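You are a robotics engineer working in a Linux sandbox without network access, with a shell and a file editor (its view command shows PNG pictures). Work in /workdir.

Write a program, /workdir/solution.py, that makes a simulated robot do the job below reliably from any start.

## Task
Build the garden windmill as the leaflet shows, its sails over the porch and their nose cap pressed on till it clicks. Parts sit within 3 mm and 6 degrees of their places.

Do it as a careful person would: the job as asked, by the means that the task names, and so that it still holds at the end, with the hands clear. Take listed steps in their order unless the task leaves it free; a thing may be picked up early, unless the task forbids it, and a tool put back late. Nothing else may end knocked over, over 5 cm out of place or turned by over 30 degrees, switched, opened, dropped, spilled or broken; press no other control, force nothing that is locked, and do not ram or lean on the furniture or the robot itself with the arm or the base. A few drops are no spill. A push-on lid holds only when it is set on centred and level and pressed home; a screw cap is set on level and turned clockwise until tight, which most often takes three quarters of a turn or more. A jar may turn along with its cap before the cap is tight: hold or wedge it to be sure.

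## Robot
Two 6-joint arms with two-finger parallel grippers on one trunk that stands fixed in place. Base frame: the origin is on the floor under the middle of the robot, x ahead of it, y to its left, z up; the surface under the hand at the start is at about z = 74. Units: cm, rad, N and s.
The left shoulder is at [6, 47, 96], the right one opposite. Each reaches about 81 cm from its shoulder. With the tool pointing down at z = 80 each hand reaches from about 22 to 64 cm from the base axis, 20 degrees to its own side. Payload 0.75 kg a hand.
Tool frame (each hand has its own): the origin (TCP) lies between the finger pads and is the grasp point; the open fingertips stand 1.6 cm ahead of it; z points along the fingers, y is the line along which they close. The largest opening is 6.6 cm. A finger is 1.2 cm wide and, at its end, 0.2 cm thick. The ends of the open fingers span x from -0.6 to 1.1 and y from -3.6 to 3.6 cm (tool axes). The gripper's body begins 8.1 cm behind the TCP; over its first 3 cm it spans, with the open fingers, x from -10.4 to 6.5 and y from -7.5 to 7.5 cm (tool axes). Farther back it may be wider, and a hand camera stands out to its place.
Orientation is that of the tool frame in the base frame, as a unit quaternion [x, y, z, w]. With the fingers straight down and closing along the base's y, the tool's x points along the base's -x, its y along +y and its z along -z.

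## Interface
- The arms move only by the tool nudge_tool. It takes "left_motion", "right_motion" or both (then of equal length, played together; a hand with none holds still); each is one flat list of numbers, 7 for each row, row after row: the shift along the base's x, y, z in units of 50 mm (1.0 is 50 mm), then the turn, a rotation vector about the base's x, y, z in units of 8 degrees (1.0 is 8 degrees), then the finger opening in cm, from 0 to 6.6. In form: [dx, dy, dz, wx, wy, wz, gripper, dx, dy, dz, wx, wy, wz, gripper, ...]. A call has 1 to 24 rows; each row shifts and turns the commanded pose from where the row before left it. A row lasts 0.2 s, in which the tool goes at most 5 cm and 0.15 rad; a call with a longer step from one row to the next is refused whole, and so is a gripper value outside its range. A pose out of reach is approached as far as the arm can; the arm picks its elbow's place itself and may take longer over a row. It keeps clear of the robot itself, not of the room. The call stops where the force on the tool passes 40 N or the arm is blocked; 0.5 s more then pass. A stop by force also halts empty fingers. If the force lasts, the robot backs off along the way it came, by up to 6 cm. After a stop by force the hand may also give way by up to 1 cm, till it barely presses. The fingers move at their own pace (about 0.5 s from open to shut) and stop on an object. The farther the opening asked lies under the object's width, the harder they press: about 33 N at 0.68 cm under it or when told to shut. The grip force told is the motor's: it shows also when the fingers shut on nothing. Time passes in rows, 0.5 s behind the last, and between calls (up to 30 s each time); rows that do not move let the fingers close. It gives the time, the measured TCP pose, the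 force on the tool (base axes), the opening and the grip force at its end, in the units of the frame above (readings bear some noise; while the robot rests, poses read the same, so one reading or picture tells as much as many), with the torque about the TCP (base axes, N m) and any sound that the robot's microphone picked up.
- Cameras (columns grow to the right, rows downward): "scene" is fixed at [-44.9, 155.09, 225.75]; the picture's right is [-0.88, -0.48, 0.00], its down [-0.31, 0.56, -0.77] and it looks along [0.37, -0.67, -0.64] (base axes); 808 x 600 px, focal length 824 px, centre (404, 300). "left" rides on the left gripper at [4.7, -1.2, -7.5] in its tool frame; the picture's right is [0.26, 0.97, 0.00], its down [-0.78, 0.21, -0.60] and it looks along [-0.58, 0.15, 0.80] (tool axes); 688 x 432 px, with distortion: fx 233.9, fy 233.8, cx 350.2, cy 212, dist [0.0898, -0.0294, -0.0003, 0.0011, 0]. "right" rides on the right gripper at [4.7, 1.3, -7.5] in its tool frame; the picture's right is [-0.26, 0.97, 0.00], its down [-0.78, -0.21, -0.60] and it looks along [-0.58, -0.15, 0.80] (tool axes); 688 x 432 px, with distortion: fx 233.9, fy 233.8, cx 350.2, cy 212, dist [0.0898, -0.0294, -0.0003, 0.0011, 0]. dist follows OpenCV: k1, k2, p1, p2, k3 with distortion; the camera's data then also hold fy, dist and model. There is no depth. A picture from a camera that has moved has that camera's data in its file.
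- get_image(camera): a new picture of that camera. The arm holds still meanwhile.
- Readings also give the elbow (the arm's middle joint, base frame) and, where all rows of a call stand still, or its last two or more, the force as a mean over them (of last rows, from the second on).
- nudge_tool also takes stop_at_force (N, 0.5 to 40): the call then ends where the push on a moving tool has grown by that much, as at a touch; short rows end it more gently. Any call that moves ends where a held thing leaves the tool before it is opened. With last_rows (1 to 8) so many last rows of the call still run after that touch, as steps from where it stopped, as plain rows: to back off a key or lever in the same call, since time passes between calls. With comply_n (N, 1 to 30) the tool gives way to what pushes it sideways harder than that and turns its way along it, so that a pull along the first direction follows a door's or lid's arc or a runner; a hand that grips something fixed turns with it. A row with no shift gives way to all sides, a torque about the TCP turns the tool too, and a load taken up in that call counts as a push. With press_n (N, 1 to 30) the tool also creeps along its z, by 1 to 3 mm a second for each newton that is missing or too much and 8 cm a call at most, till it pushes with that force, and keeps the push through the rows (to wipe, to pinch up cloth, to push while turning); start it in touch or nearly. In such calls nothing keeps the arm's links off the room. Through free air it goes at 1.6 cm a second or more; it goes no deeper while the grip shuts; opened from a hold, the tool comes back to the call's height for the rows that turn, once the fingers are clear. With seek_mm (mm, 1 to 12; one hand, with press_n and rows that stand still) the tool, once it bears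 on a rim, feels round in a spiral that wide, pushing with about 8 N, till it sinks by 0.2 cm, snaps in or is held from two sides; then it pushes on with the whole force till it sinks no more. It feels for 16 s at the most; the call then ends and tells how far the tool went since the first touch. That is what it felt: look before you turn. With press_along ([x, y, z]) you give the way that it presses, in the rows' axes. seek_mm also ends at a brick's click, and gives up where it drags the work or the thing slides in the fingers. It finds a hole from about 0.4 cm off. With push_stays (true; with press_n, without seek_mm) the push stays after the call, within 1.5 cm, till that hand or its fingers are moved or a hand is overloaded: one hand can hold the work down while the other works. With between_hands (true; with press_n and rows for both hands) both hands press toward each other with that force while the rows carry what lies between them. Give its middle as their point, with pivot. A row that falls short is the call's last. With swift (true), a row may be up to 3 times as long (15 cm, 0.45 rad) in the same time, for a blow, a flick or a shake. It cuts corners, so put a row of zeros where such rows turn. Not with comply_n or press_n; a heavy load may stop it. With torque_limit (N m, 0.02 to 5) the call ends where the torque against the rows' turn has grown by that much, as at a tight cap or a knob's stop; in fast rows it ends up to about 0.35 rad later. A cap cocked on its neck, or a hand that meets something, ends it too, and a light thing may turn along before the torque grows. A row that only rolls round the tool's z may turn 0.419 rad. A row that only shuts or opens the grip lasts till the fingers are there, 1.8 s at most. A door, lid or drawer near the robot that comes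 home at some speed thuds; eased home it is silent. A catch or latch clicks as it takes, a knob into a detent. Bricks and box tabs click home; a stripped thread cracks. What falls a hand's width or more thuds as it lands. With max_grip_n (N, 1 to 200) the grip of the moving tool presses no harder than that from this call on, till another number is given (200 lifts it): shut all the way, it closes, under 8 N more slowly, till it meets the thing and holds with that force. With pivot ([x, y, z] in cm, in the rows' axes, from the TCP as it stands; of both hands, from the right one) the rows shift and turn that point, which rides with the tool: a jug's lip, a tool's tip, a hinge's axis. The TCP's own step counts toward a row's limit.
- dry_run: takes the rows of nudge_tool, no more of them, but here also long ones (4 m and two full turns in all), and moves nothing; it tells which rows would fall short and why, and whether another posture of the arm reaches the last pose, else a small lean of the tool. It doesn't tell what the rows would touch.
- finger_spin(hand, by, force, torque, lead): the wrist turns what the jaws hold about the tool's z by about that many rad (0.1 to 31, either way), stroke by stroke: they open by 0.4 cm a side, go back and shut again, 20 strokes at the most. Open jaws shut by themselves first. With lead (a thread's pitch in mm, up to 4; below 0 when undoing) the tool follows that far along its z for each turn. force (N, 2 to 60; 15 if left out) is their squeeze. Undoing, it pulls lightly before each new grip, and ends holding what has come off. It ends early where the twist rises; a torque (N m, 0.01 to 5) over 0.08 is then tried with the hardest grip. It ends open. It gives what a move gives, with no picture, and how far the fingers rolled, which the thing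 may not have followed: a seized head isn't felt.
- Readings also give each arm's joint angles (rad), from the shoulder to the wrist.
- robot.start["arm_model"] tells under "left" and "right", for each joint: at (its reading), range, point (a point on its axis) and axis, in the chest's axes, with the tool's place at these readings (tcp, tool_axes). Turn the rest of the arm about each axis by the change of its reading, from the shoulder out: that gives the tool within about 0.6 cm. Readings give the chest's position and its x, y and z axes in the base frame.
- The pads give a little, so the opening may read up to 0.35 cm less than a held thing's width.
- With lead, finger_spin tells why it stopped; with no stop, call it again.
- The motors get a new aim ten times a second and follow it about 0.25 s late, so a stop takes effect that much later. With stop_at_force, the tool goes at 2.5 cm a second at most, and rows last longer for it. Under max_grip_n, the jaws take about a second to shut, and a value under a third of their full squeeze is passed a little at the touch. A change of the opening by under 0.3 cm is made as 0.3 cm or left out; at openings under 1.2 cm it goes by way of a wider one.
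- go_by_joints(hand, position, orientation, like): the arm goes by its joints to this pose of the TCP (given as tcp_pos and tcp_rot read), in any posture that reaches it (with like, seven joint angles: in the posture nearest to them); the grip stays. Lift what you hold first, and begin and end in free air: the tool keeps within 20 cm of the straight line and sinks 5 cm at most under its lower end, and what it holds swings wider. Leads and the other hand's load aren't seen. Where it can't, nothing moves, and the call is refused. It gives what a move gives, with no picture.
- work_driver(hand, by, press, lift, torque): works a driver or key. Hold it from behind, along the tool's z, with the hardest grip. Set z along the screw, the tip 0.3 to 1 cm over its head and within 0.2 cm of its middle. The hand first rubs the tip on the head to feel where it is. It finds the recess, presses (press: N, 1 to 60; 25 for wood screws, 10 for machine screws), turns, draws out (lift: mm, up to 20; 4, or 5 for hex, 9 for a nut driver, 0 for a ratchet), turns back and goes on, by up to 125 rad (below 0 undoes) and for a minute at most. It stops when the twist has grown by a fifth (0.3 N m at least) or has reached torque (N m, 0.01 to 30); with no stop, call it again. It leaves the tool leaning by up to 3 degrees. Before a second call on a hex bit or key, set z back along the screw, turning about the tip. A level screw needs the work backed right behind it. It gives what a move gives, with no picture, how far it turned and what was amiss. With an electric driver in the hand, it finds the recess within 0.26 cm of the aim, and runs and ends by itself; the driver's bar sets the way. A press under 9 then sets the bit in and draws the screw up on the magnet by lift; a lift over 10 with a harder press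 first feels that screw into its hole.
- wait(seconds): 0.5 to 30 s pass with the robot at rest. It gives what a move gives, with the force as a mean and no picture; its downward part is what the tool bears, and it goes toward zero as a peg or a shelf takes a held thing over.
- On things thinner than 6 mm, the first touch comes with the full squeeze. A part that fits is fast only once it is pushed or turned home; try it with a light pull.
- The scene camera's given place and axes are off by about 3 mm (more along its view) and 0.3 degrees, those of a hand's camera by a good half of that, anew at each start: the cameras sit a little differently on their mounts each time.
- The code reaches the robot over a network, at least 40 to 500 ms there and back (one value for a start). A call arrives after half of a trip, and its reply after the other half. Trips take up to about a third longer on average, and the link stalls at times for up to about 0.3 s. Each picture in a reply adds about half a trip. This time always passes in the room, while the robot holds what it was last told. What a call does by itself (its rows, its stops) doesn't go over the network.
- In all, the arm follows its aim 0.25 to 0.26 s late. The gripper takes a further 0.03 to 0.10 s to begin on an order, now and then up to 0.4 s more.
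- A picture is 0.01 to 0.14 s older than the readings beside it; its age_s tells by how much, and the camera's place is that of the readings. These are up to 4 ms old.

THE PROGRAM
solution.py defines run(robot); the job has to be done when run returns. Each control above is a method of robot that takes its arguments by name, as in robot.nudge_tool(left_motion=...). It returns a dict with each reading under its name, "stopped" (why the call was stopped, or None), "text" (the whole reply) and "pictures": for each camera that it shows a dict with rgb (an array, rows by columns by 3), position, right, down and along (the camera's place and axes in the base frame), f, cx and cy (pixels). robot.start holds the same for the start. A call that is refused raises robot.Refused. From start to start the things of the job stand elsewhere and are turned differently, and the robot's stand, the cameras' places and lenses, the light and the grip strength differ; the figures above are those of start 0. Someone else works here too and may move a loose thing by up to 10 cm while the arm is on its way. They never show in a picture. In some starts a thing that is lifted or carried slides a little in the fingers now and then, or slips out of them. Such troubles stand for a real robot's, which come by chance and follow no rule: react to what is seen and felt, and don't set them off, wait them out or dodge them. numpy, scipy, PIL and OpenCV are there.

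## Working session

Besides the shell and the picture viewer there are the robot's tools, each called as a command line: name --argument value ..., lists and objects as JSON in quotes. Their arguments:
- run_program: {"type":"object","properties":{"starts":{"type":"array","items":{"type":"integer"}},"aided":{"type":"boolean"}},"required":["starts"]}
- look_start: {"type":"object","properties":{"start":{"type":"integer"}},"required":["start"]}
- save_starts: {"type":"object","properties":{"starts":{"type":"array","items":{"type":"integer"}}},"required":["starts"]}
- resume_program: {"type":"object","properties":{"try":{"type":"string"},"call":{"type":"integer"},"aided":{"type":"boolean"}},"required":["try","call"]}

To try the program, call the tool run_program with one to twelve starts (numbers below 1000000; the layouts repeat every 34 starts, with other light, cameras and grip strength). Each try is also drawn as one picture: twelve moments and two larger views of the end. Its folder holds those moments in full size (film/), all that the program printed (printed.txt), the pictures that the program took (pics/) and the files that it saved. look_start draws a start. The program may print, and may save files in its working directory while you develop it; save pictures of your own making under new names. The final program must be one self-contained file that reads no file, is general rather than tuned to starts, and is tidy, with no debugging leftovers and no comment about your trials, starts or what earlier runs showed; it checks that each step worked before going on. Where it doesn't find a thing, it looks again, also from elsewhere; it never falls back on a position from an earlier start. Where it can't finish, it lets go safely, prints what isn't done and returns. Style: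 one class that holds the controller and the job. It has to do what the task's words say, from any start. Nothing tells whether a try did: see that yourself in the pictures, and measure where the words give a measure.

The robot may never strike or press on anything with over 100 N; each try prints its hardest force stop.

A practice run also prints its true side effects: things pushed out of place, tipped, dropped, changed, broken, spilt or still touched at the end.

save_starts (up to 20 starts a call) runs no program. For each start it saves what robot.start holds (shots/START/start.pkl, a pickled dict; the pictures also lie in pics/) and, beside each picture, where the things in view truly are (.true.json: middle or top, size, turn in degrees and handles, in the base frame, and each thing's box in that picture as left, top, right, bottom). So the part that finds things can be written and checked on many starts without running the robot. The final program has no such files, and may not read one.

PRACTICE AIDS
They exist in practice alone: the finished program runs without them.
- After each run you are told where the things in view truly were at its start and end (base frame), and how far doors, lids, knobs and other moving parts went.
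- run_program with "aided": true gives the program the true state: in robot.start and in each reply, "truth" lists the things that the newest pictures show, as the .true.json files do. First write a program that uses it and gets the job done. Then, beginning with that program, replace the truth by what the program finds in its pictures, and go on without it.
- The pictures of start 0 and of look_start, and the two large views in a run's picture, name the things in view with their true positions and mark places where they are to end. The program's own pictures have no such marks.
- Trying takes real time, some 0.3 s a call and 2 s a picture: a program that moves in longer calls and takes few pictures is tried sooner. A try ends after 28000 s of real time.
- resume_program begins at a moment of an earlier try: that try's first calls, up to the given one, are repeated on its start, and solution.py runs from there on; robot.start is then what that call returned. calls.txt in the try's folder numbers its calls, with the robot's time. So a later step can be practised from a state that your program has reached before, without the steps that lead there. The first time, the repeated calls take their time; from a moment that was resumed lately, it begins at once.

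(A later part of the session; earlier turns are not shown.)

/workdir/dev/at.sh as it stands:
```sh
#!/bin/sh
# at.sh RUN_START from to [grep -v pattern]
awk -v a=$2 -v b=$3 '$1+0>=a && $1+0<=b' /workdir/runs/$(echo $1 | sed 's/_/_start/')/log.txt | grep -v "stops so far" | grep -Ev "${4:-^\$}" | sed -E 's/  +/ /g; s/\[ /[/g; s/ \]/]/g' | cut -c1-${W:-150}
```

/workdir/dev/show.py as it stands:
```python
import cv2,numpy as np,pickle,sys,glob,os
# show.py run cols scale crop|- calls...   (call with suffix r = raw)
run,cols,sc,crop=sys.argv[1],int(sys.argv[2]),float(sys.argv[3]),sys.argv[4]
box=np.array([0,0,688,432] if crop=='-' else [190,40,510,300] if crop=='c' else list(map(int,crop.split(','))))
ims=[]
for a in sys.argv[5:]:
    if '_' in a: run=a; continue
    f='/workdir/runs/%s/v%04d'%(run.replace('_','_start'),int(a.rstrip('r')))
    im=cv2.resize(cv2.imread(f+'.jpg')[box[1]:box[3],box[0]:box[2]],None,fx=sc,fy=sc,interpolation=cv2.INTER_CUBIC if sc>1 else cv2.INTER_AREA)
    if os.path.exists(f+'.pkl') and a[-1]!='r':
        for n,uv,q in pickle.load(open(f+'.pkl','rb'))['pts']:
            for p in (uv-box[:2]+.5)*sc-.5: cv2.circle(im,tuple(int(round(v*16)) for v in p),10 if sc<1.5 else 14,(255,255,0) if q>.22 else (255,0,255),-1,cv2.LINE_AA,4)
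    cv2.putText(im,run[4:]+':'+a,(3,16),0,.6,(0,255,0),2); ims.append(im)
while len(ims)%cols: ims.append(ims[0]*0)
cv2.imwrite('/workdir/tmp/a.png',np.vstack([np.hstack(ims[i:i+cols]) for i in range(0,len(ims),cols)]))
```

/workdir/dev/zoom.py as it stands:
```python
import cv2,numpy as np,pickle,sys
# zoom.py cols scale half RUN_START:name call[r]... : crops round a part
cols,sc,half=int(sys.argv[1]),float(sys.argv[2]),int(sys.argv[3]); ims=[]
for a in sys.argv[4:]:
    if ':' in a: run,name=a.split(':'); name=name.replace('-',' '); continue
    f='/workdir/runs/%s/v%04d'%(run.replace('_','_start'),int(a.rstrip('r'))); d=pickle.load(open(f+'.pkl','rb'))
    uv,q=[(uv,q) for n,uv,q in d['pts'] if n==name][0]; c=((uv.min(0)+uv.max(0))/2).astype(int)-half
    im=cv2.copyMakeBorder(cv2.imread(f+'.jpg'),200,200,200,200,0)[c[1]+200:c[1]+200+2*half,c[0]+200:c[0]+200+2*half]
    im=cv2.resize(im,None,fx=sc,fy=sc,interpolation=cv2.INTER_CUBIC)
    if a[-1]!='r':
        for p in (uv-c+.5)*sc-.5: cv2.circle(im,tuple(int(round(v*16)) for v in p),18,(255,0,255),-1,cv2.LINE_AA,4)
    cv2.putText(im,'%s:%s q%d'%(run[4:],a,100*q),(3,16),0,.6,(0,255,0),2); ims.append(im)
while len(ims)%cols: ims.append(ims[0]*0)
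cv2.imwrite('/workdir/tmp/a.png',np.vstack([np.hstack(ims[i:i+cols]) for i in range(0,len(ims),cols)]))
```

```bash
cd /workdir && cat src/g_plan.py && sed -n 1,75p src/c_arm.py
```

```text
    # ------------------------------------------------------------ planning

    def obstacles(self, but=()):
        wall = [] if self.table is None else [(SHED_WALL, self.table)]
        return [(part.model.bulk, self.pose_of(name)) for name, part in self.parts.items() if name not in but] + wall

    def arm_balls(self, hand, postures, balls, told=False):
        """Centres, for each posture, and radii of the forearm's balls and of these, which ride with the tool.

        They are where they are believed to be, or where the robot's own readings tell.
        """
        arm = self.arms[hand]
        base, offsets = (SHOULDERS[hand], 0) if told else (arm.base, arm.offsets)
        frames = joint_frames(postures + offsets)
        centres = [apply(base @ frames[j], some[:, :3]) for j, some in ((3, FOREARM_BALLS), (5, balls))]
        return np.concatenate(centres, -2), np.r_[FOREARM_BALLS[:, 3], balls[:, 3]]

    def clearance(self, hand, postures, balls, obstacles, alone=False):
        """For each posture, how near the arm comes to the obstacles, the table, the robot's base or the other arm."""
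        centres, radii = self.arm_balls(hand, postures, balls)
        gap = np.min([gaps(centres, radii, obstacles), (centres[..., Z] - radii).min(1) - TABLE,
                      gaps(*self.arm_balls(hand, postures, balls, True), [(PLATFORM, np.eye(4))])], axis=0)
        other = self.arms[OTHER[hand]]
        theirs = self.arm_balls(OTHER[hand], other.joints, np.vstack([HAND_BALLS, finger_balls(other.width)]))
        for centre, size in () if alone else zip(*theirs):
            near = length(centres[:, -1] - centre) < 35
            gap[near] = np.minimum(gap[near], (length(centres[near] - centre) - radii).min(1) - size - 0.5)
        return gap

    def body(self, hand):
        """The balls that stand for a hand and what it holds."""
        arm = self.arms[hand]
        if not arm.load:
            return hand_balls(max(arm.width, arm.opening))
        return np.vstack([hand_balls(arm.width), load_balls(self.parts[arm.load].model, self.hold(hand))])

    def hold(self, hand):
        """The pose of the held part in the tool's axes."""
        return self.arms[hand].mount @ self.parts[self.arms[hand].load].pose

    def route(self, hand, goal):
        """Postures that lead to the goal well clear of everything; ways grow from both ends till two of them meet."""
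        arm = self.arms[hand]
        balls, obstacles, ends = self.body(hand), self.obstacles([arm.load]), np.array([arm.joints, goal])
        places, least = place_of(self.tool(hand, ends)), self.clearance(hand, ends, balls, obstacles)

        def clear(start, end):
            track = np.linspace(start, end, int(strides(np.linspace(start, end, 9), 1, 0.07).sum()) + 2)
            away = np.maximum(length(place_of(self.tool(hand, track))[:, None] - places),
                              length(track[:, None] - ends) / 0.1)
            needed = np.minimum(np.interp(attempt, (60, 400), (1.8, 0.8)),
                                (least - 0.3 + away / (4 + attempt / 8)).min(1))
            return all((self.clearance(hand, track[some], balls, obstacles) > needed[some]).all()
                       for some in (np.s_[::-6], np.s_[:]))

        ways = [[end[None]] for end in ends]
        for attempt in range(1000):
            ours, theirs = ways[attempt % 2], ways[1 - attempt % 2]
            way, daring = ours[self.random.integers(len(ours)) * (attempt > 8)], min(attempt // 9, 3)
            if attempt:
                tool, (rise, back, fold) = self.tool(hand, way[-1]), self.random.random(3)
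                shift = UP * (16 * rise ** 2 if daring else 2.5 * attempt + 1)
                shift += daring * (self.random.normal(size=3) * (2, 2, 1) - 4 * back * tool[:3, Z])
                stop = self.joints_for(hand, shifted(tool, shift))
                if attempt > 60 and attempt % 4 > 1:
                    stop = way[-1] + self.random.normal(size=6) * self.random.random(6) * 0.4
                stop = np.clip(stop, JOINT_LOW, JOINT_HIGH)
                way = np.vstack([way, stop + (PARKED - stop) * fold ** 4 * (daring > 0)])
                if not clear(*way[-2:]):
                    continue
                ours.append(way)
            for other in sorted(theirs, key=lambda other: length(other[-1] - way[-1]))[:5]:
                if clear(way[-1], other[-1]):
                    stops = np.vstack([way, other[::-1]])[::-1 if attempt % 2 else 1]
                    return resample(stops, np.arange(len(stops)), np.arange(8 * len(stops) - 7) / 8)
        raise RuntimeError("there is no clear way")

    def open_wide(self, hand, *postures):
        """Opens empty jaws, for the camera's sake, as far as they stay clear here and in these postures."""
        if not self.arms[hand].grip:
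            postures, obstacles = np.array([self.arms[hand].joints, *postures]), self.obstacles()
            self.set_jaws(hand, max(np.linspace(WIDEST, 1.6, 6), key=lambda opening: min(
                0.8, *self.clearance(hand, postures, hand_balls(opening), obstacles))))

    def travel(self, hand, goal, pace=3.5):
        """Takes an arm to a posture by a clear way."""
        self.open_wide(hand, goal)
        self.follow(hand, self.route(hand, goal), pace)
        self.open_wide(hand)

    def park(self, hand):
        if not self.arms[hand].parked:
            self.travel(hand, PARKED)
            self.arms[hand].parked = True

    def viewpoints(self, hand, point, distance):
        """Clear postures in which the hand's camera has this point just beyond the fingertips."""
        heading, pitch, roll = np.mgrid[0:360:20, -20:90:20, -150:151:75].reshape(3, -1) * DEG
        tools = spin(Z, heading) @ spin(Y, np.pi - pitch) @ spin(Z, roll)
        target = self.arms[hand].mount @ spin(X, 20 * DEG) @ move(z=distance)
        postures = self.joints_for(hand, shifted(tools, point - place_of(tools @ target)))
        postures = postures[joint_room(postures) > 0.1]
        return postures[self.clearance(hand, postures, hand_balls(WIDEST), self.obstacles()) > 2.5]

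    def vantage(self, hand, point, names, but=(), sweep=np.zeros(3)):
        """The clear posture from which the hand's camera tells best where these parts are around a point, if any.

        It leaves the other hand and its load room to move by `sweep`.
        """
        postures = np.vstack([self.viewpoints(hand, point, distance) for distance in (14, 19, 26)])
        cameras, other = self.camera(hand, postures), self.arms[OTHER[hand]]
        sights = place_of(cameras) - point
        centres, radii = self.arm_balls(OTHER[hand], other.joints, HAND_BALLS)
        lines = point + np.linspace(0, 1, 12)[:, None, None, None] * sights[:, None]
        usable = (length(lines - centres) > radii + 1).all((0, 2)) & (unit(sights)[:, Z] > 0.25)
        for eye in but:
            usable &= unit(sights) @ unit(eye - point) < 0.85
        for share in (0.5, 1) if other.load and len(postures) else ():
            nearer = self.joints_for(hand, shifted(self.tool(hand, postures), -share * sweep))
            load = MODELS[other.load].bulk, self.pose_of(other.load)
            usable &= self.clearance(hand, nearer, hand_balls(WIDEST), [load]) > 2
        best = Bag(doubt=np.inf, posture=None)
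        for k in self.random.permutation(np.flatnonzero(usable))[:40]:
            view, doubt = changed(self.arms[hand].view, pose=cameras[k], jaws=self.jaws(cameras[k])), 0
            for name in names:
                pose = self.pose_of(name)
                motion = visible_edges(view, self.scene_of(view, name)).motion @ adjoint(inv(pose) @ move(*point))
                doubt += np.trace(inv(0.1 * motion.T @ motion + np.diag(np.repeat([0.3, 0.05], 3) ** -2))[:3, :3])
            doubt *= 1 + 0.2 * np.abs(postures[k] - self.arms[hand].joints).max()
            if doubt < best.doubt:
                best = Bag(doubt=doubt, posture=postures[k])
        return best.posture

    def strain(self, hand, tools, out, spare):
        """The cost of holding these tool poses and of leaving them by `out`.

        It is infinite beyond the joints' range, and where the arm hasn't so much reach to spare.
        """
        stations = np.array([tools, shifted(tools, out), drawn_back(tools, out, STAND_OFF)])
        room = joint_room(self.joints_for(hand, stations)).min(0)
        left = REACH - length(place_of(stations @ inv(LINKS[5]) - self.arms[hand].base)).max(0)
        cost = 1.5 * (np.exp(-np.abs(room) / 0.15) + np.exp(-np.abs(left)))
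        return np.where((room > 0.02) & (left > spare), cost, np.inf)

    def station(self, name, poses, out=LIFT * UP, costs=0, obstacles=None, spare=0):
        """Poses at which a part may be taken or left, with the cost of each hand's grips at each."""
        thing = MODELS[name]
        tools = poses[:, None] @ np.array([grip.pose for grip in thing.grips])
        table = np.array([self.strain(hand, tools, out, spare) for hand in HANDS]) + np.reshape(costs, (-1, 1))
        table += [grip.cost / 2 for grip in thing.grips]
        obstacles = self.obstacles(self.pile(name)) if obstacles is None else obstacles
        return Bag(thing=thing, poses=poses, out=out, spare=spare, tools=tools, table=table,
                   tested=np.zeros(table.shape, bool), obstacles=obstacles)

    def source(self, name, skew=0):
        """The station where a part lies, to be gripped askew by this angle; after failures, other grips get a turn."""
        station = self.station(name, self.pose_of(name) @ MODELS[name].likes @ spin(Z, skew))
        station.table += self.random.random((2, 1, len(station.thing.grips))) * 0.5 * self.failures.count(name)
        return station

    def goal(self, name, seats, costs=0):
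        station = self.station(name, np.array([self.seat_pose(seat) for seat in seats]),
                               self.entry(seats[0])[:3, :3] @ seats[0].start, costs)
        station.seats = seats
        return station

    def has_room(self, station, side, number, grip):
        """Whether the hand can come to a grip at a station, shut and leave it; if not, that grip is struck."""
        tool, hand, thing = station.tools[number, grip], HANDS[side], station.thing
        if not station.tested[side, number, grip]:
            same = np.abs(station.tools - tool).max((2, 3)) < 0.01
            station.tested[side, same] = True
            postures = self.joints_for(hand, drawn_back(tool, station.out, np.array([0, 0.4, 1])[:, None] * STAND_OFF))
            tests = ((postures, thing.grips[grip].opening, [(thing.bulk, station.poses[number])]),
                     (postures[:1], thing.grips[grip].width + 0.4, []))
            rooms = (self.clearance(hand, some, hand_balls(opening, station.spare), station.obstacles + own, True)
                     for some, opening, own in tests)
            if any(room.min() < 0.1 for room in rooms):
                station.table[side, same] = np.inf
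        return np.isfinite(station.table[side, number, grip])

    def choose(self, *stations):
        """The first leg of the cheapest way to carry a part from station to station, or None."""
        while True:
            legs, rest = [], 0
            for here, there in list(zip(stations, stations[1:]))[::-1]:
                arriving = there.table + np.reshape(rest, (-1, 1))
                leaving = here.table + arriving.min(1, keepdims=True)
                legs, rest = [(here, there, leaving, arriving)] + legs, leaving.min((0, 2))
            if np.isinf(rest.min()):
                return None
            number, stops = rest.argmin(), []
            for here, there, leaving, arriving in legs:
                side, grip = divmod(leaving[:, number].argmin(), leaving.shape[2])
                stops.append((here, side, number, grip))
                number = arriving[side, :, grip].argmin()
                stops.append((there, side, number, grip))
            if all(self.has_room(*stop) for stop in stops):
                (here, side, start, grip), (_, _, end, _) = stops[:2]
                return Bag(cost=rest.min(), hand=HANDS[side], grip=here.thing.grips[grip], start=start, end=end)

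    def free_spots(self, name, keep_off=(), rest=np.eye(4)):
        """The station of the places where a part may wait: its holder, or clear spots of the table, best upright."""
        if name in HOLDERS:
            slots = [SEATS[other] for other in RAILINGS if name in RAILINGS and not self.mounted(other)]
            return self.goal(name, [changed(seat, pose=seat.pose @ like)
                                    for seat in [HOLDERS[name]] + slots for like in MODELS[name].likes])
        rolls = name == "finial"
        rests = np.array([rest, *TOPPLED[name]] if rolls else [rest])
        stances = self.random.uniform((22, -60, -np.pi), (68, 60, np.pi), (12000, 3))
        balls = np.vstack([load_balls(MODELS[name], pose) for pose in (np.eye(4), *rests)])
        balls = balls[np.unique((balls[:, :2] / 1.5).round(), axis=0, return_index=True)[1]]
        centres = apply(standing(stances), balls[:, :3] * (1, 1, 0))
        yards = [(YARD, pose) for pose in (self.pose_of("foot"), *keep_off)]
        gap = gaps(centres, balls[:, 3], self.obstacles([name]) + yards, 6)
        clear = np.flatnonzero((gap > 1.8) & self.on_table(centres, 8 if rolls else 3).all(1))
        clear = np.sort(clear[np.unique(stances[clear] // (4, 4, 1.6), axis=0, return_index=True)[1]])[:300]
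        if not len(clear):
            raise RuntimeError(f"there is no room for the {name}")
        poses = standing(stances[clear]) @ rests[clear % len(rests)]
        distances = length(place_of(poses - self.pose_of(name)))
        costs = 2 * np.exp(rolls - gap[clear] / 2) + 0.01 * distances + 2 * (1 - poses[:, Z, Z])
        return self.goal(name, [spot_at(pose) for pose in poses], costs)

    def backing(self, roof, obstacles, spare=0):
        """For each hand, the grip with which the other one can hold the cap against it, or None."""
        plans = []
        for side in range(2):
            station = self.station("cap", roof[None], obstacles=obstacles, spare=spare)
            station.table[side] = np.inf
            plans.append(self.choose(station, station))
        return plans

    def prospect(self, name, foot, spare):
        """The station of a part's seat as it will be in its turn, on a foot that stands within `spare` of this pose."""
        poses, seat = dict(foot=foot), SEATS[name]
        for other in STEPS[:STEPS.index(name)]:
            poses[other] = poses[SEATS[other].on] @ SEATS[other].pose
        pose, mill = poses[seat.on] @ seat.pose, [(MODELS[other].bulk, at) for other, at in poses.items()]
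        fixtures = self.obstacles(["foot"] + STEPS)
        goal = self.station(name, pose[None], (pose @ seat.lead)[:3, :3] @ seat.start, 0, fixtures + mill, spare)
        for side, plan in enumerate(self.backing(poses["roof"], fixtures + mill, spare) if name == "nose" else ()):
            goal.table[side] += plan.cost if plan else np.inf
        return changed(goal, fixtures=fixtures, mill=mill)

    def toil(self, foot, sources, spare, limit=np.inf, moved=()):
        """How awkward the building is with the foot within `spare` of this pose; the count ends past the limit."""
        total = 0
        for name, source in sources.items():
            goal, nearer = self.prospect(name, foot, spare), spare * unit(place_of(source.poses[0] - foot))
            source = changed(source, table=source.table.copy(), tested=source.tested & False,
                             obstacles=goal.fixtures + [(bulk, shifted(pose, nearer)) for bulk, pose in goal.mill])
            direct = name not in moved and self.choose(source, goal)
            if name == "deck":  # too wide to be passed from hand to hand on the crowded table
                goal.table[int(place_of(source.poses[0])[Y] > 0)] = np.inf
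            plan = direct or self.choose(goal, goal)
            total += plan.cost if plan else np.inf
            if plan and not direct and name not in moved:
                walled_in = np.isfinite(sources[name].table).any() and not self.choose(source, source)
                total += DETOUR * (20 if name in ("shaft", "finial") else 8 if walled_in else 1)
            if total >= limit:
                break
        return total

    def site(self):
        """The best place to build: the stances that lead the foot there, and the parts that lie in its way."""
        here = stance_of(self.pose_of("foot"))
        sources = {name: self.source(name) for name in sorted(STEPS, key=lambda name: len(MODELS[name].grips))}
        names = FIXTURES + [name for name in STEPS if not self.parts[name].seat]
        outlines = [apply(self.pose_of(name), MODELS[name].bulk.points) * (1, 1, 0) for name in names]
        outlines = [some[np.unique(some.round(), axis=0, return_index=True)[1]] for some in outlines]
        first, points = np.cumsum([0] + [len(some) for some in outlines[:-1]]), np.vstack(outlines)

        def room(stances):
            x, y, _ = np.abs(apply(inv(standing(stances)), points)).T
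            return np.minimum.reduceat(np.maximum(x, y).min(1), first) - 7.5

        needed = np.minimum(room(here[None]) - 0.2, [4 if name == "finial" else 1.5 for name in names])
        best = Bag(cost=self.toil(standing(here), sources, 1.2), legs=[], way=[], blockers=[])
        moves = stance_change(here, np.mgrid[30:50:3, -28:18:3, -np.pi:np.pi:20 * DEG].reshape(3, -1).T)
        efforts = 4 + 0.1 * length(moves * (1, 1, 5))
        for effort, change in sorted(zip(efforts, moves.tolist())):
            there, options = here + change, []
            if effort + 4 > best.cost or not self.on_table(there[None], 9):
                continue
            crowding = np.minimum.reduceat(length(points[:, :2] - there[:2]), first) < 12
            for legs in ([there], [np.r_[there[:2], here[2]], there], [np.r_[here[:2], there[2]], there]):
                way = resample([here, *legs], np.linspace(0, 1, len(legs) + 1), np.linspace(0, 1, 25))
                blockers = [name for name, hit, near in zip(names, room(way) < needed, crowding)
                            if hit or near and name in STEPS[2:]]
                if not set(blockers) & set(FIXTURES):
                    options.append(Bag(cost=effort + 0.3 * len(legs) + DETOUR * len(blockers), legs=legs,
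                                       way=standing(way), blockers=blockers))
            option = min(options, key=lambda option: option.cost, default=best)
            if option.cost + 4 < best.cost:
                option.cost += self.toil(standing(there), sources, 2.5, best.cost - option.cost, option.blockers)
                best = min(best, option, key=lambda option: option.cost)
        return best

# ---------------------------------------------------------------- the arm

SHOULDERS = dict(left=move(6, 47, 96), right=move(6, -47, 96))
JOINT_SIGNS = dict(left=np.array([-1, 1, 1, -1, 1, -1]), right=np.ones(6))
JOINT_AXES = (Z, Y, Y, Z, Y, Z)
LINKS = (move(), move(), move(5.955, 0, 30), move(z=30), move(), move(z=19.97))
JOINT_LOW = np.array([-2.0, -0.9, 0.45, -2.95, 0.28, -2.95])
JOINT_HIGH = np.array([2.0, 1.22, 2.75, 2.95, 2.0, 2.95])
REACH = 60.0
STIFFNESS = np.array([175, 400, 330, 57, 150, 12.7]) * 100  # of the joints, in N cm for each rad
RUN_UP = np.array([4, 8, 10, 10, 10, 10]) / 1000  # the least run over which a joint takes up its friction
PARKED = np.array([0.0, -0.45, 1.9, 0.0, 1.2, 0.0])
PLATFORM = solid_set([(box(-25, 17.9, -62, 62, 76.8, 84.1), "iron"), (box(-99, -8, -30, 30, 84, 199), "iron")]
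                     + [(box(-2, 14, y - 8, y + 8, 83, 101), "iron") for y in (47, -47)], 50)


def joint_frames(joints):
    """The frame behind each joint, from the shoulder; the last is the tool's."""
    frames = [np.eye(4)]
    for j in range(6):
        frames.append(frames[-1] @ LINKS[j] @ spin(JOINT_AXES[j], joints[..., j]))
    return frames[1:]


def solve_joints(pose):
    """Joint angles for tool poses given from the shoulder; out of reach, the arm comes out straight."""
    x, y, z = np.moveaxis(place_of(pose) - 19.97 * pose[..., :3, Z], -1, 0)
    upper, crook = np.hypot(5.955, 30), np.arctan2(5.955, 30)
    bend = np.arccos(np.clip((x * x + y * y + z * z - upper ** 2 - 900) / (60 * upper), -1, 1))
    waist = np.arctan2(y, x)
    lift = np.arctan2(np.hypot(x, y), z) - np.arctan2(30 * np.sin(bend), upper + 30 * np.cos(bend)) - crook
    wrist = spin(Y, -lift - bend - crook) @ spin(Z, -waist) @ pose
    return np.stack([waist, lift, bend + crook, np.arctan2(wrist[..., Y, Z], wrist[..., X, Z]),
                     np.arccos(np.clip(wrist[..., Z, Z], -1, 1)), np.arctan2(wrist[..., Z, Y], -wrist[..., Z, X])], -1)


def joint_motion(joints, axes):
    """How each joint moves axes that ride with the tool and are given from the shoulder."""
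    frames = joint_frames(joints)
    return np.transpose([adjoint(inv(axes) @ frame)[:, 3 + axis] for frame, axis in zip(frames, JOINT_AXES)])


def tool_steps(track):
    """The shifts and turns of the tool from each posture to the next."""
    poses = joint_frames(track)[-1]
    turns = Rotation.from_matrix(poses[1:, :3, :3] @ np.swapaxes(poses[:-1, :3, :3], 1, 2))
    return np.diff(place_of(poses), axis=0), turns.as_rotvec()


def strides(track, shift, turn):
    """How many steps of at most this shift and turn it takes from each posture to the next."""
    shifts, turns = tool_steps(track)
    return np.max([length(shifts) / shift, length(turns) / turn, np.abs(np.diff(track, axis=0)).max(1) / turn], axis=0)


def resample(track, marks, wanted):
    """A track whose rows lie at these marks, interpolated at others."""
    return np.transpose([np.interp(wanted, marks, column) for column in np.transpose(track)])


def joint_room(joints):
    """How far the joint nearest to an end of its working range is from it."""
    return np.minimum(joints - JOINT_LOW, JOINT_HIGH - joints).min(-1)


def aims_for(joints, ways, push):
    """The aims that bring the joints there against gravity and friction, the pads bearing with a force and moment.

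    Each joint comes the way given; a way of 0 leaves it at rest.
    """
    frames = joint_frames(joints)
    elbow, wrist, pads = place_of(frames[2]), place_of(frames[3]), place_of(frames[5] @ PAD)
    hand = place_of(frames[5] @ move(-1.5, 0, -10.5)) - wrist
    weight = 0.081 * elbow + 0.119 * wrist + 0.074 * hand
    shoulder, roll, pitch = ((np.cross(lever, -UP) * frames[j][..., :3, JOINT_AXES[j]]).sum(-1)
```

```bash
cd /workdir && python dev/show.py 058_231 3 1 - 264 288 290 305 309 330 2>&1 | tail -2
```

```text
(no output)
```

View /workdir/tmp/a.png

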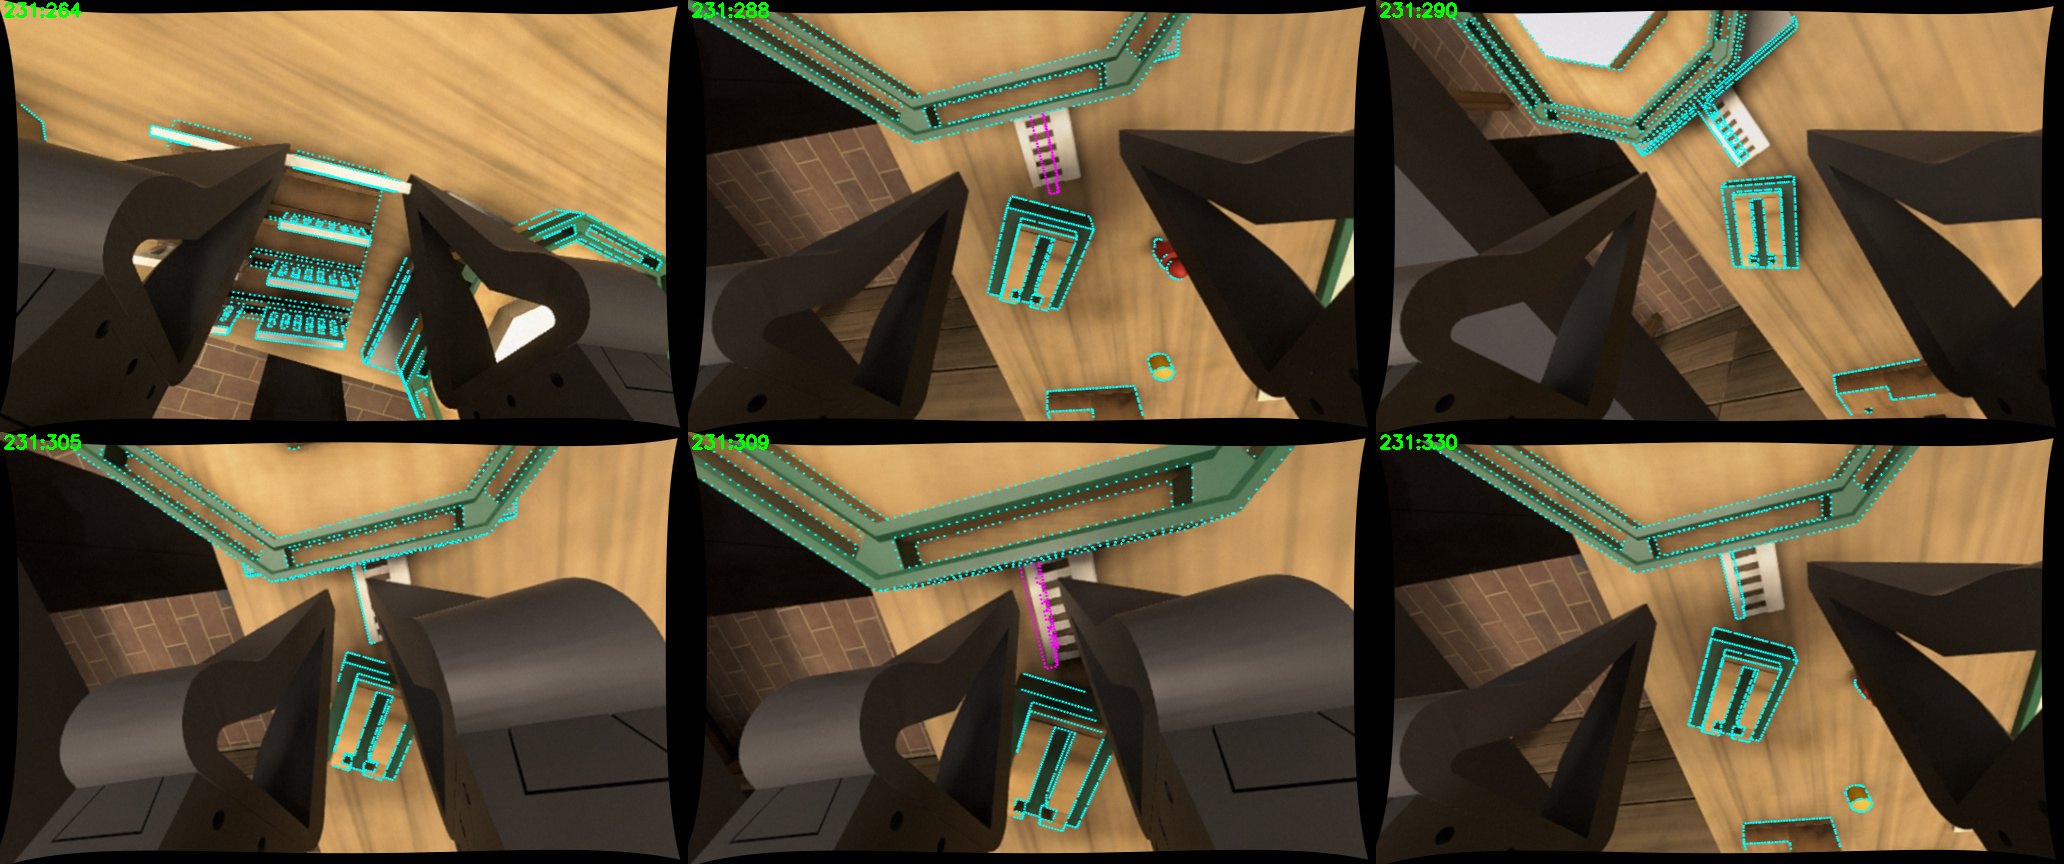

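```bash
cd /workdir && cat dev/dropstat.py | head -50; python dev/dropstat.py 2>&1 | tail -50
```

```text
import glob,re,collections,sys
out=collections.defaultdict(list); n=0
for f in sorted(glob.glob('/workdir/runs/0[3-9]*/log.txt')):
    r=f.split('/')[-2]
    if int(r[:3])<37 or int(r[:3]) in (39,42,43,44,47,48,49): continue
    t=open(f).read(); n+=1; ok='is built' in t; part=None; held=0
    for l in t.split('\n'):
        m=re.match(r'(\d+) plan (\D+?)( \d)? to (\w+)',l)
        if m: part=m.group(2); held=0
        if ' held ' in l and 'left the tool' not in l: held=1
        m=re.match(r'(\d+) NOTE stopped in row (\d+).*held thing left',l)
        if m: out[part].append('%s:%s%s%s'%(r.replace('_start','_'),m.group(1),'(air)' if held else '','' if ok else ' FAIL'))
print(n,'runs')
for k,v in out.items(): print(k,len(v),'at lift',sum('air' not in x for x in v),[x for x in v if 'air' in x or 'FAIL' in x])
174 runs
floor 12 at lift 2 ['037_49:82(air)', '038_60:796(air)', '038_61:718(air)', '038_66:753(air)', '050_149:47(air)', '051_160:790(air)', '053_186:833(air)', '055_207:85(air)', '055_216:84(air)', '055_216:787(air)']
deck 9 at lift 1 ['037_49:143(air)', '037_49:171(air)', '045_100:256(air)', '051_160:314(air)', '052_180:286(air) FAIL', '054_198:327(air)', '054_203:162(air)', '058_231:195(air) FAIL']
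nose 4 at lift 0 ['037_51:97(air)', '037_54:122(air)', '037_54:149(air)', '037_58:156(air)']
finial 1 at lift 0 ['037_52:87(air)']
roof 4 at lift 3 ['037_55:165(air)']
medium 2 at lift 2 []
red 5 at lift 0 ['037_58:204(air)', '046_121:827(air) FAIL', '052_179:937(air)', '053_189:896(air)', '055_206:918(air) FAIL']
large 3 at lift 0 ['041_91:591(air)', '050_156:596(air)', '055_208:641(air)']
small 6 at lift 5 ['045_120:629(air)']
cream 2 at lift 1 ['052_179:845(air)']
railing 1 at lift 0 ['058_231:266(air) FAIL']
```

```bash
cd /workdir && grep -n "railing 2\|NOTE" runs/058_start232/log.txt | cut -c1-200 | head -40; grep -n "=====" runs/058_start232/log.txt | cut -c1-80 | head -30
```

```text
1:1 NOTE head pan, tilt: [-0.045, 0.901]
2:2 NOTE head pan, tilt: [-0.045, 0.901]
3:4 NOTE head pan, tilt: [-0.045, 0.901]
4:5 NOTE head pan, tilt: [-0.045, 0.901]
5:7 NOTE head pan, tilt: [-0.045, 0.901]
6:9 NOTE head pan, tilt: [-0.045, 0.901]
7:11 NOTE head pan, tilt: [-0.045, 0.901]
8:13 NOTE head pan, tilt: [-0.045, 0.901]
9:15 NOTE head pan, tilt: [-0.045, 0.901]
10:17 NOTE head pan, tilt: [-0.045, 0.901]
11:19 NOTE head pan, tilt: [-0.045, 0.901]
12:21 NOTE head pan, tilt: [-0.045, 0.901]
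13:23 NOTE head pan, tilt: [-0.045, 0.901]
14:25 NOTE head pan, tilt: [-0.045, 0.901]
33:27 NOTE head pan, tilt: [-0.045, 0.901]
34:28 NOTE head pan, tilt: [-0.045, 0.901]
35:29 NOTE head pan, tilt: [-0.045, 0.901]
37:31 NOTE head pan, tilt: [-0.045, 0.901]
38:32 NOTE head pan, tilt: [-0.045, 0.901]
39:33 NOTE head pan, tilt: [-0.045, 0.901]
42:35 NOTE head pan, tilt: [-0.045, 0.901]
43:36 NOTE head pan, tilt: [-0.045, 0.901]
46:38 NOTE head pan, tilt: [-0.045, 0.901]
47:39 NOTE head pan, tilt: [-0.045, 0.901]
49:41 NOTE head pan, tilt: [-0.045, 0.901]
50:42 NOTE head pan, tilt: [-0.045, 0.901]
51:43 NOTE head pan, tilt: [-0.045, 0.901]
54:45 NOTE head pan, tilt: [-0.045, 0.901]
56:46 NOTE head pan, tilt: [-0.045, 0.901]
58:47 NOTE head pan, tilt: [-0.045, 0.901]
61:49 NOTE head pan, tilt: [-0.045, 0.901]
62:50 NOTE head pan, tilt: [-0.045, 0.901]
63:51 NOTE head pan, tilt: [-0.045, 0.901]
64:52 NOTE head pan, tilt: [-0.045, 0.901]
67:54 NOTE head pan, tilt: [-0.045, 0.901]
68:55 NOTE head pan, tilt: [-0.045, 0.901]
70:57 NOTE head pan, tilt: [-0.045, 0.901]
71:58 NOTE head pan, tilt: [-0.045, 0.901]
72:59 NOTE head pan, tilt: [-0.045, 0.901]
75:61 NOTE head pan, tilt: [-0.045, 0.901]
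30:26 ===== site cpu 13
110:86 ===== porch cpu 51
150:115 ===== deck cpu 52
211:161 ===== railing 8 cpu 57
259:199 ===== railing 1 cpu 61
305:235 ===== railing 7 cpu 65
357:276 ===== railing 2 cpu 69
406:315 ===== railing 6 cpu 73
467:363 ===== railing 3 cpu 79
519:404 ===== railing 5 cpu 84
576:449 ===== railing 4 cpu 89
644:504 ===== large cpu 99
694:540 ===== medium cpu 101
740:573 ===== small cpu 103
782:603 ===== floor cpu 105
832:641 ===== shaft cpu 109
876:673 ===== roof cpu 110
917:701 ===== cream cpu 112
1040:797 ===== red cpu 127
1113:854 ===== nose cpu 135
1240:949 ===== finial cpu 144
1308:1002 ===== railing 2 cpu 154
1323:1012 ===== railing 2 cpu 157
1338:1023 ===== railing 2 cpu 161
1354:1035 ===== railing 2 cpu 165
1369:1046 ===== railing 2 cpu 169
1385:1057 ===== railing 2 cpu 173
1402:1069 ===== railing 2 cpu 177
1417:1079 ===== railing 2 cpu 180
1432:1090 ===== railing 2 cpu 184
```

```bash
cd /workdir && W=170 dev/at.sh 058_232 276 316 | tail -28; echo ......; grep -n "rai2:" runs/058_start232/log.txt | awk '{for(i=1;i<=NF;i++) if($i ~ /^rai2:/) {split($1,a,":"); if (a[2]>310) printf "%s%s=%s ", a[2],substr($3,1,1),substr($i,6)}}'; echo; W=170 dev/at.sh 058_232 490 506 | tail -22;  W=170 dev/at.sh 058_232 985 1012 | tail -32
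```

```text
297 look right foo:21 cre:67 rac:44 flo:50 roo:65 por:38 rai3:9 nos:70 dec:49 rai2:48 rai1:45 rai7:53
298 look left foo:44 rai2:49 flo:75 dec:52 rai8:60 rai1:43 rai7:51
298 hover [0. 0. 1.02] [0.01 -0.06 1. -0. 0. 0.] [-0.01 0.03 0.02]
299 NOTE head pan, tilt: [-0.045, 0.901]
300 NOTE head pan, tilt: [-0.045, 0.901]
301 look right foo:19 cre:66 rac:44 flo:50 roo:64 por:37 rai3:11 nos:69 dec:49 rai2:52 rai1:44 rai7:54
302 look left foo:32 rai2:48 flo:73 dec:53 rai8:60 rai1:43 rai7:49
302 hover [0. 0. 1.02] [0.04 -0.01 1.07 -0. 0. -0.] [-0.02 0.03 -0.02]
303 NOTE head pan, tilt: [-0.045, 0.901]
303 lower [0.04 -0.03 0.76 -0. -0. -0.] [-0. 0. 0.]
304 NOTE head pan, tilt: [-0.045, 0.901]
305 look right foo:19 cre:67 rac:48 flo:50 roo:65 por:39 nos:66 dec:52 rai2:39 rai1:47 rai7:55
306 look left foo:46 rai2:46 flo:71 dec:50 rai8:59 rai1:43 rai7:51
306 lower [0.03 0.03 0.2 0. -0.01 -0.] [0.02 0.03 -0.01]
307 NOTE head pan, tilt: [-0.045, 0.901]
308 look right foo:21 cre:67 rac:46 flo:51 roo:66 por:45 nos:67 dec:52 rai2:37 rai1:45 rai7:55
309 look left foo:50 rai2:46 flo:71 dec:47 rai8:58 rai7:51 rai1:42
309 lower [0.02 0.02 0. -0. -0. -0.] [0.04 0.04 0.01]
310 NOTE head pan, tilt: [-0.045, 0.901]
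311 NOTE head pan, tilt: [-0.045, 0.901]
312 NOTE head pan, tilt: [-0.045, 0.901]
313 NOTE head pan, tilt: [-0.045, 0.901]
314 look left dec:52 foo:43 rac:44 rai8:57 rai1:44 rai7:51 flo:70 rai3:39 rai5:41 rai6:23 rai4:20 rai2:62
315 look right foo:21 dec:51 cre:67 rac:37 flo:50 rai2:48 roo:65 rai1:42 por:47 rai5:28 rai7:55 nos:67
315 left railing 2 True [-0.02 -0.05 -0.01 -0.03 -0. 0.]
315 ===== railing 6 cpu 73
315 plan railing 6 to deck skew 0.00 left 0.18 0.50 0.17
316 NOTE head pan, tilt: [-0.045, 0.901]
......
314l=62 315r=48 329l=37 331r=52 332l=35 336r=51 340r=52 343r=56 349r=39 353r=44 356r=42 362l=40 363r=11 367l=40 371l=42 379r=44 384r=43 388r=43 391r=45 394r=45 397r=45 403l=16 404r=24 408l=52 417l=46 419r=46 420l=43 424r=47 425l=43 428r=45 429l=43 432r=47 433l=41 436r=49 437l=39 439r=49 440l=39 442r=49 443l=38 448l=22 449r=22 461l=31 463r=43 464l=42 468r=45 469l=48 472r=46 473l=46 475r=47 476l=47 478r=47 479l=47 481r=44 482l=45 487l=32 488r=43 495r=52 499r=17 504r=48 520l=58 523l=56 526l=59 529l=58 535l=38 540l=36 573l=44 585l=30 589l=37 592l=31 598l=28 603l=39 616r=26 618l=29 619r=25 623l=32 624r=25 627l=32 628r=24 634l=33 635r=24 640r=23 641l=26 685r=42 689r=31 697r=38 701r=29 738r=36 741r=34 746r=35 750r=28 754r=31 758r=4 812l=16 817l=17 821l=18 825l=18 829l=16 832l=18 835l=17 838l=18 841l=17 844l=15 847l=18 853r=9 854l=16 871l=27 876l=21 880l=21 884l=22 888l=23 891l=24 894l=23 901l=34 922r=10 933l=37 937l=37 941l=37 945l=35 963r=4 967r=29 971r=32 976r=15 981l=18 984r=22 986r=12 989r=40 991r=51 993r=72 995r=36 997r=45 1002r=38 1006r=30 1010r=48 1012r=45 1017r=24 1020r=50 1023r=46 1029r=22 1032r=52 1035r=49 1041r=21 1044r=53 1046r=44 1052r=18 1055r=51 1057r=45 1063r=20 1067r=51 1069r=31 1074r=37 1077r=54 1079r=47 1084r=23 1088r=53 1090r=45 1095r=21 1098r=50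 1101r=45 1107r=19 1111r=52 1113r=36 1118r=15 1121r=51 1123r=46 
490 NOTE head pan, tilt: [-0.045, 0.901]
491 look left dec:57 rac:43 flo:68 roo:58 rai8:39 rai3:53 rai7:57 rai6:57 rai5:45 rai1:41 rai4:48 nos:75 med:73
492 NOTE head pan, tilt: [-0.045, 0.901]
493 NOTE head pan, tilt: [-0.045, 0.901]
494 NOTE head pan, tilt: [-0.045, 0.901]
495 look right dec:50 cre:69 rac:31 flo:61 rai8:42 rai5:51 roo:49 red:42 rai3:56 rai2:52 rai1:40 rai6:32 rai7:31 rai4:46
495 unseen ['railing 6', 'railing 7']
496 NOTE head pan, tilt: [-0.045, 0.901]
497 look right flo:51 cre:75 rac:58 foo:32 rai6:49 dec:51 rai7:46 rai8:37 rai1:59 rai5:48 rai4:43 rai3:41
498 NOTE head pan, tilt: [-0.045, 0.901]
499 look right rac:59 flo:47 roo:55 cre:46 nos:57 foo:28 rai6:51 dec:50 rai5:59 rai7:40 rai2:17 rai8:30 rai1:14 rai4:29
499 review railing 6 2
500 NOTE head pan, tilt: [-0.045, 0.901]
501 look right flo:53 blo:66 roo:49 cre:52 sha:41 nos:68 fin:46 rai7:38 dec:57 rai8:44 rai6:50
502 NOTE head pan, tilt: [-0.045, 0.901]
503 NOTE head pan, tilt: [-0.045, 0.901]
504 look right rac:47 foo:30 rai7:42 dec:44 rai8:39 rai1:63 rai2:48 rai6:56 rai5:48 rai4:38 rai3:56
504 review railing 7 2
504 ===== large cpu 99
504 plan large to deck skew 0.00 left 0.27 3.00 -0.34
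505 NOTE head pan, tilt: [-0.045, 0.901]
506 NOTE head pan, tilt: [-0.045, 0.901]
992 NOTE head pan, tilt: [-0.045, 0.901]
993 upset railing 2 1 [-0.02 -0.21 -0.02 -0.06 0.01 -0.] 12.15
993 look right foo:22 rai2:72 cre:64 dec:25 red:52 lar:44 med:43 sma:45 flo:52 nos:72 rai7:43 rai8:52 rai6:41 rai3:40 rai1:49 rai4:48
993 review railing 2 2
994 NOTE head pan, tilt: [-0.045, 0.901]
995 look right rac:37 rai2:36 foo:19 cre:59 red:51 dec:36 roo:44 sma:39 med:32 flo:60 lar:47 rai1:44 nos:72 rai4:26 rai3:42 rai6:40 por:1 rai8:44
996 NOTE head pan, tilt: [-0.045, 0.901]
997 look right rac:36 blo:55 rai2:45 foo:37 cre:54 red:59 dec:33 sma:25 flo:34 roo:46 med:24 lar:48 rai3:54 nos:69 rai4:34 rai8:73 rai7:41 rai1:49
997 review nose 2
998 NOTE head pan, tilt: [-0.045, 0.901]
999 NOTE head pan, tilt: [-0.045, 0.901]
1000 look right fin:54 cre:48 red:51 roo:41 dec:32 flo:33 sma:33 med:44 lar:40 rai8:33 rai3:53 rai7:61
1001 NOTE head pan, tilt: [-0.045, 0.901]
1002 look right rai2:38 fin:55 cre:52 red:46 roo:43 flo:72 sma:56 dec:43 rai1:6
1002 review finial 2
1002 ===== railing 2 cpu 154
1002 TROUBLE Trouble with the railing 2: no hand can take the railing 2 to its place. ['advance']
1003 NOTE head pan, tilt: [-0.045, 0.901]
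1004 look right rac:61 dec:36 foo:19 red:54 roo:48 cre:55 flo:58 lar:57 med:32 sma:41 rai6:48 fin:51 rai5:45 rai7:45 rai8:32 rai1:29 rai3:34 rai4:39
1005 NOTE head pan, tilt: [-0.045, 0.901]
1006 look right rai2:30 dec:49 foo:40 red:40 cre:69 lar:45 med:45 roo:36 sma:36 rai5:49 flo:64 rai6:56 rai4:34 rai7:44 fin:48 rai8:22 rai3:23
1006 review deck 2
1007 NOTE head pan, tilt: [-0.045, 0.901]
1008 NOTE head pan, tilt: [-0.045, 0.901]
1009 NOTE head pan, tilt: [-0.045, 0.901]
1010 look right red:70 foo:24 dec:51 sma:37 cre:49 med:48 flo:43 lar:46 rac:60 roo:59 rai1:43 rai3:67 rai4:54 por:34 nos:66 rai8:44 rai2:48
1011 NOTE head pan, tilt: [-0.045, 0.901]
1012 upset railing 2 1 [0.04 0.22 0.06 0.08 -0.03 -0.02] 7.57
1012 look right cre:47 foo:30 dec:44 red:53 lar:33 med:51 sma:35 rai1:51 flo:36 roo:43 rai8:75 rai6:30 rai4:48 por:50 rai3:28 rai7:54 rai2:45
1012 review railing 2 2
1012 ===== railing 2 cpu 157
1012 TROUBLE Trouble with the railing 2: no hand can take the railing 2 to its place. ['advance']
```

```bash
cd /workdir && python dev/zoom.py 6 3 55 058_232:railing-2 314 363r 404r 449r 495r 499r 504r 520 529 540 573 585 598 603 616r 623 641 685r 2>&1 | tail -3
```

```text
(no output)
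```

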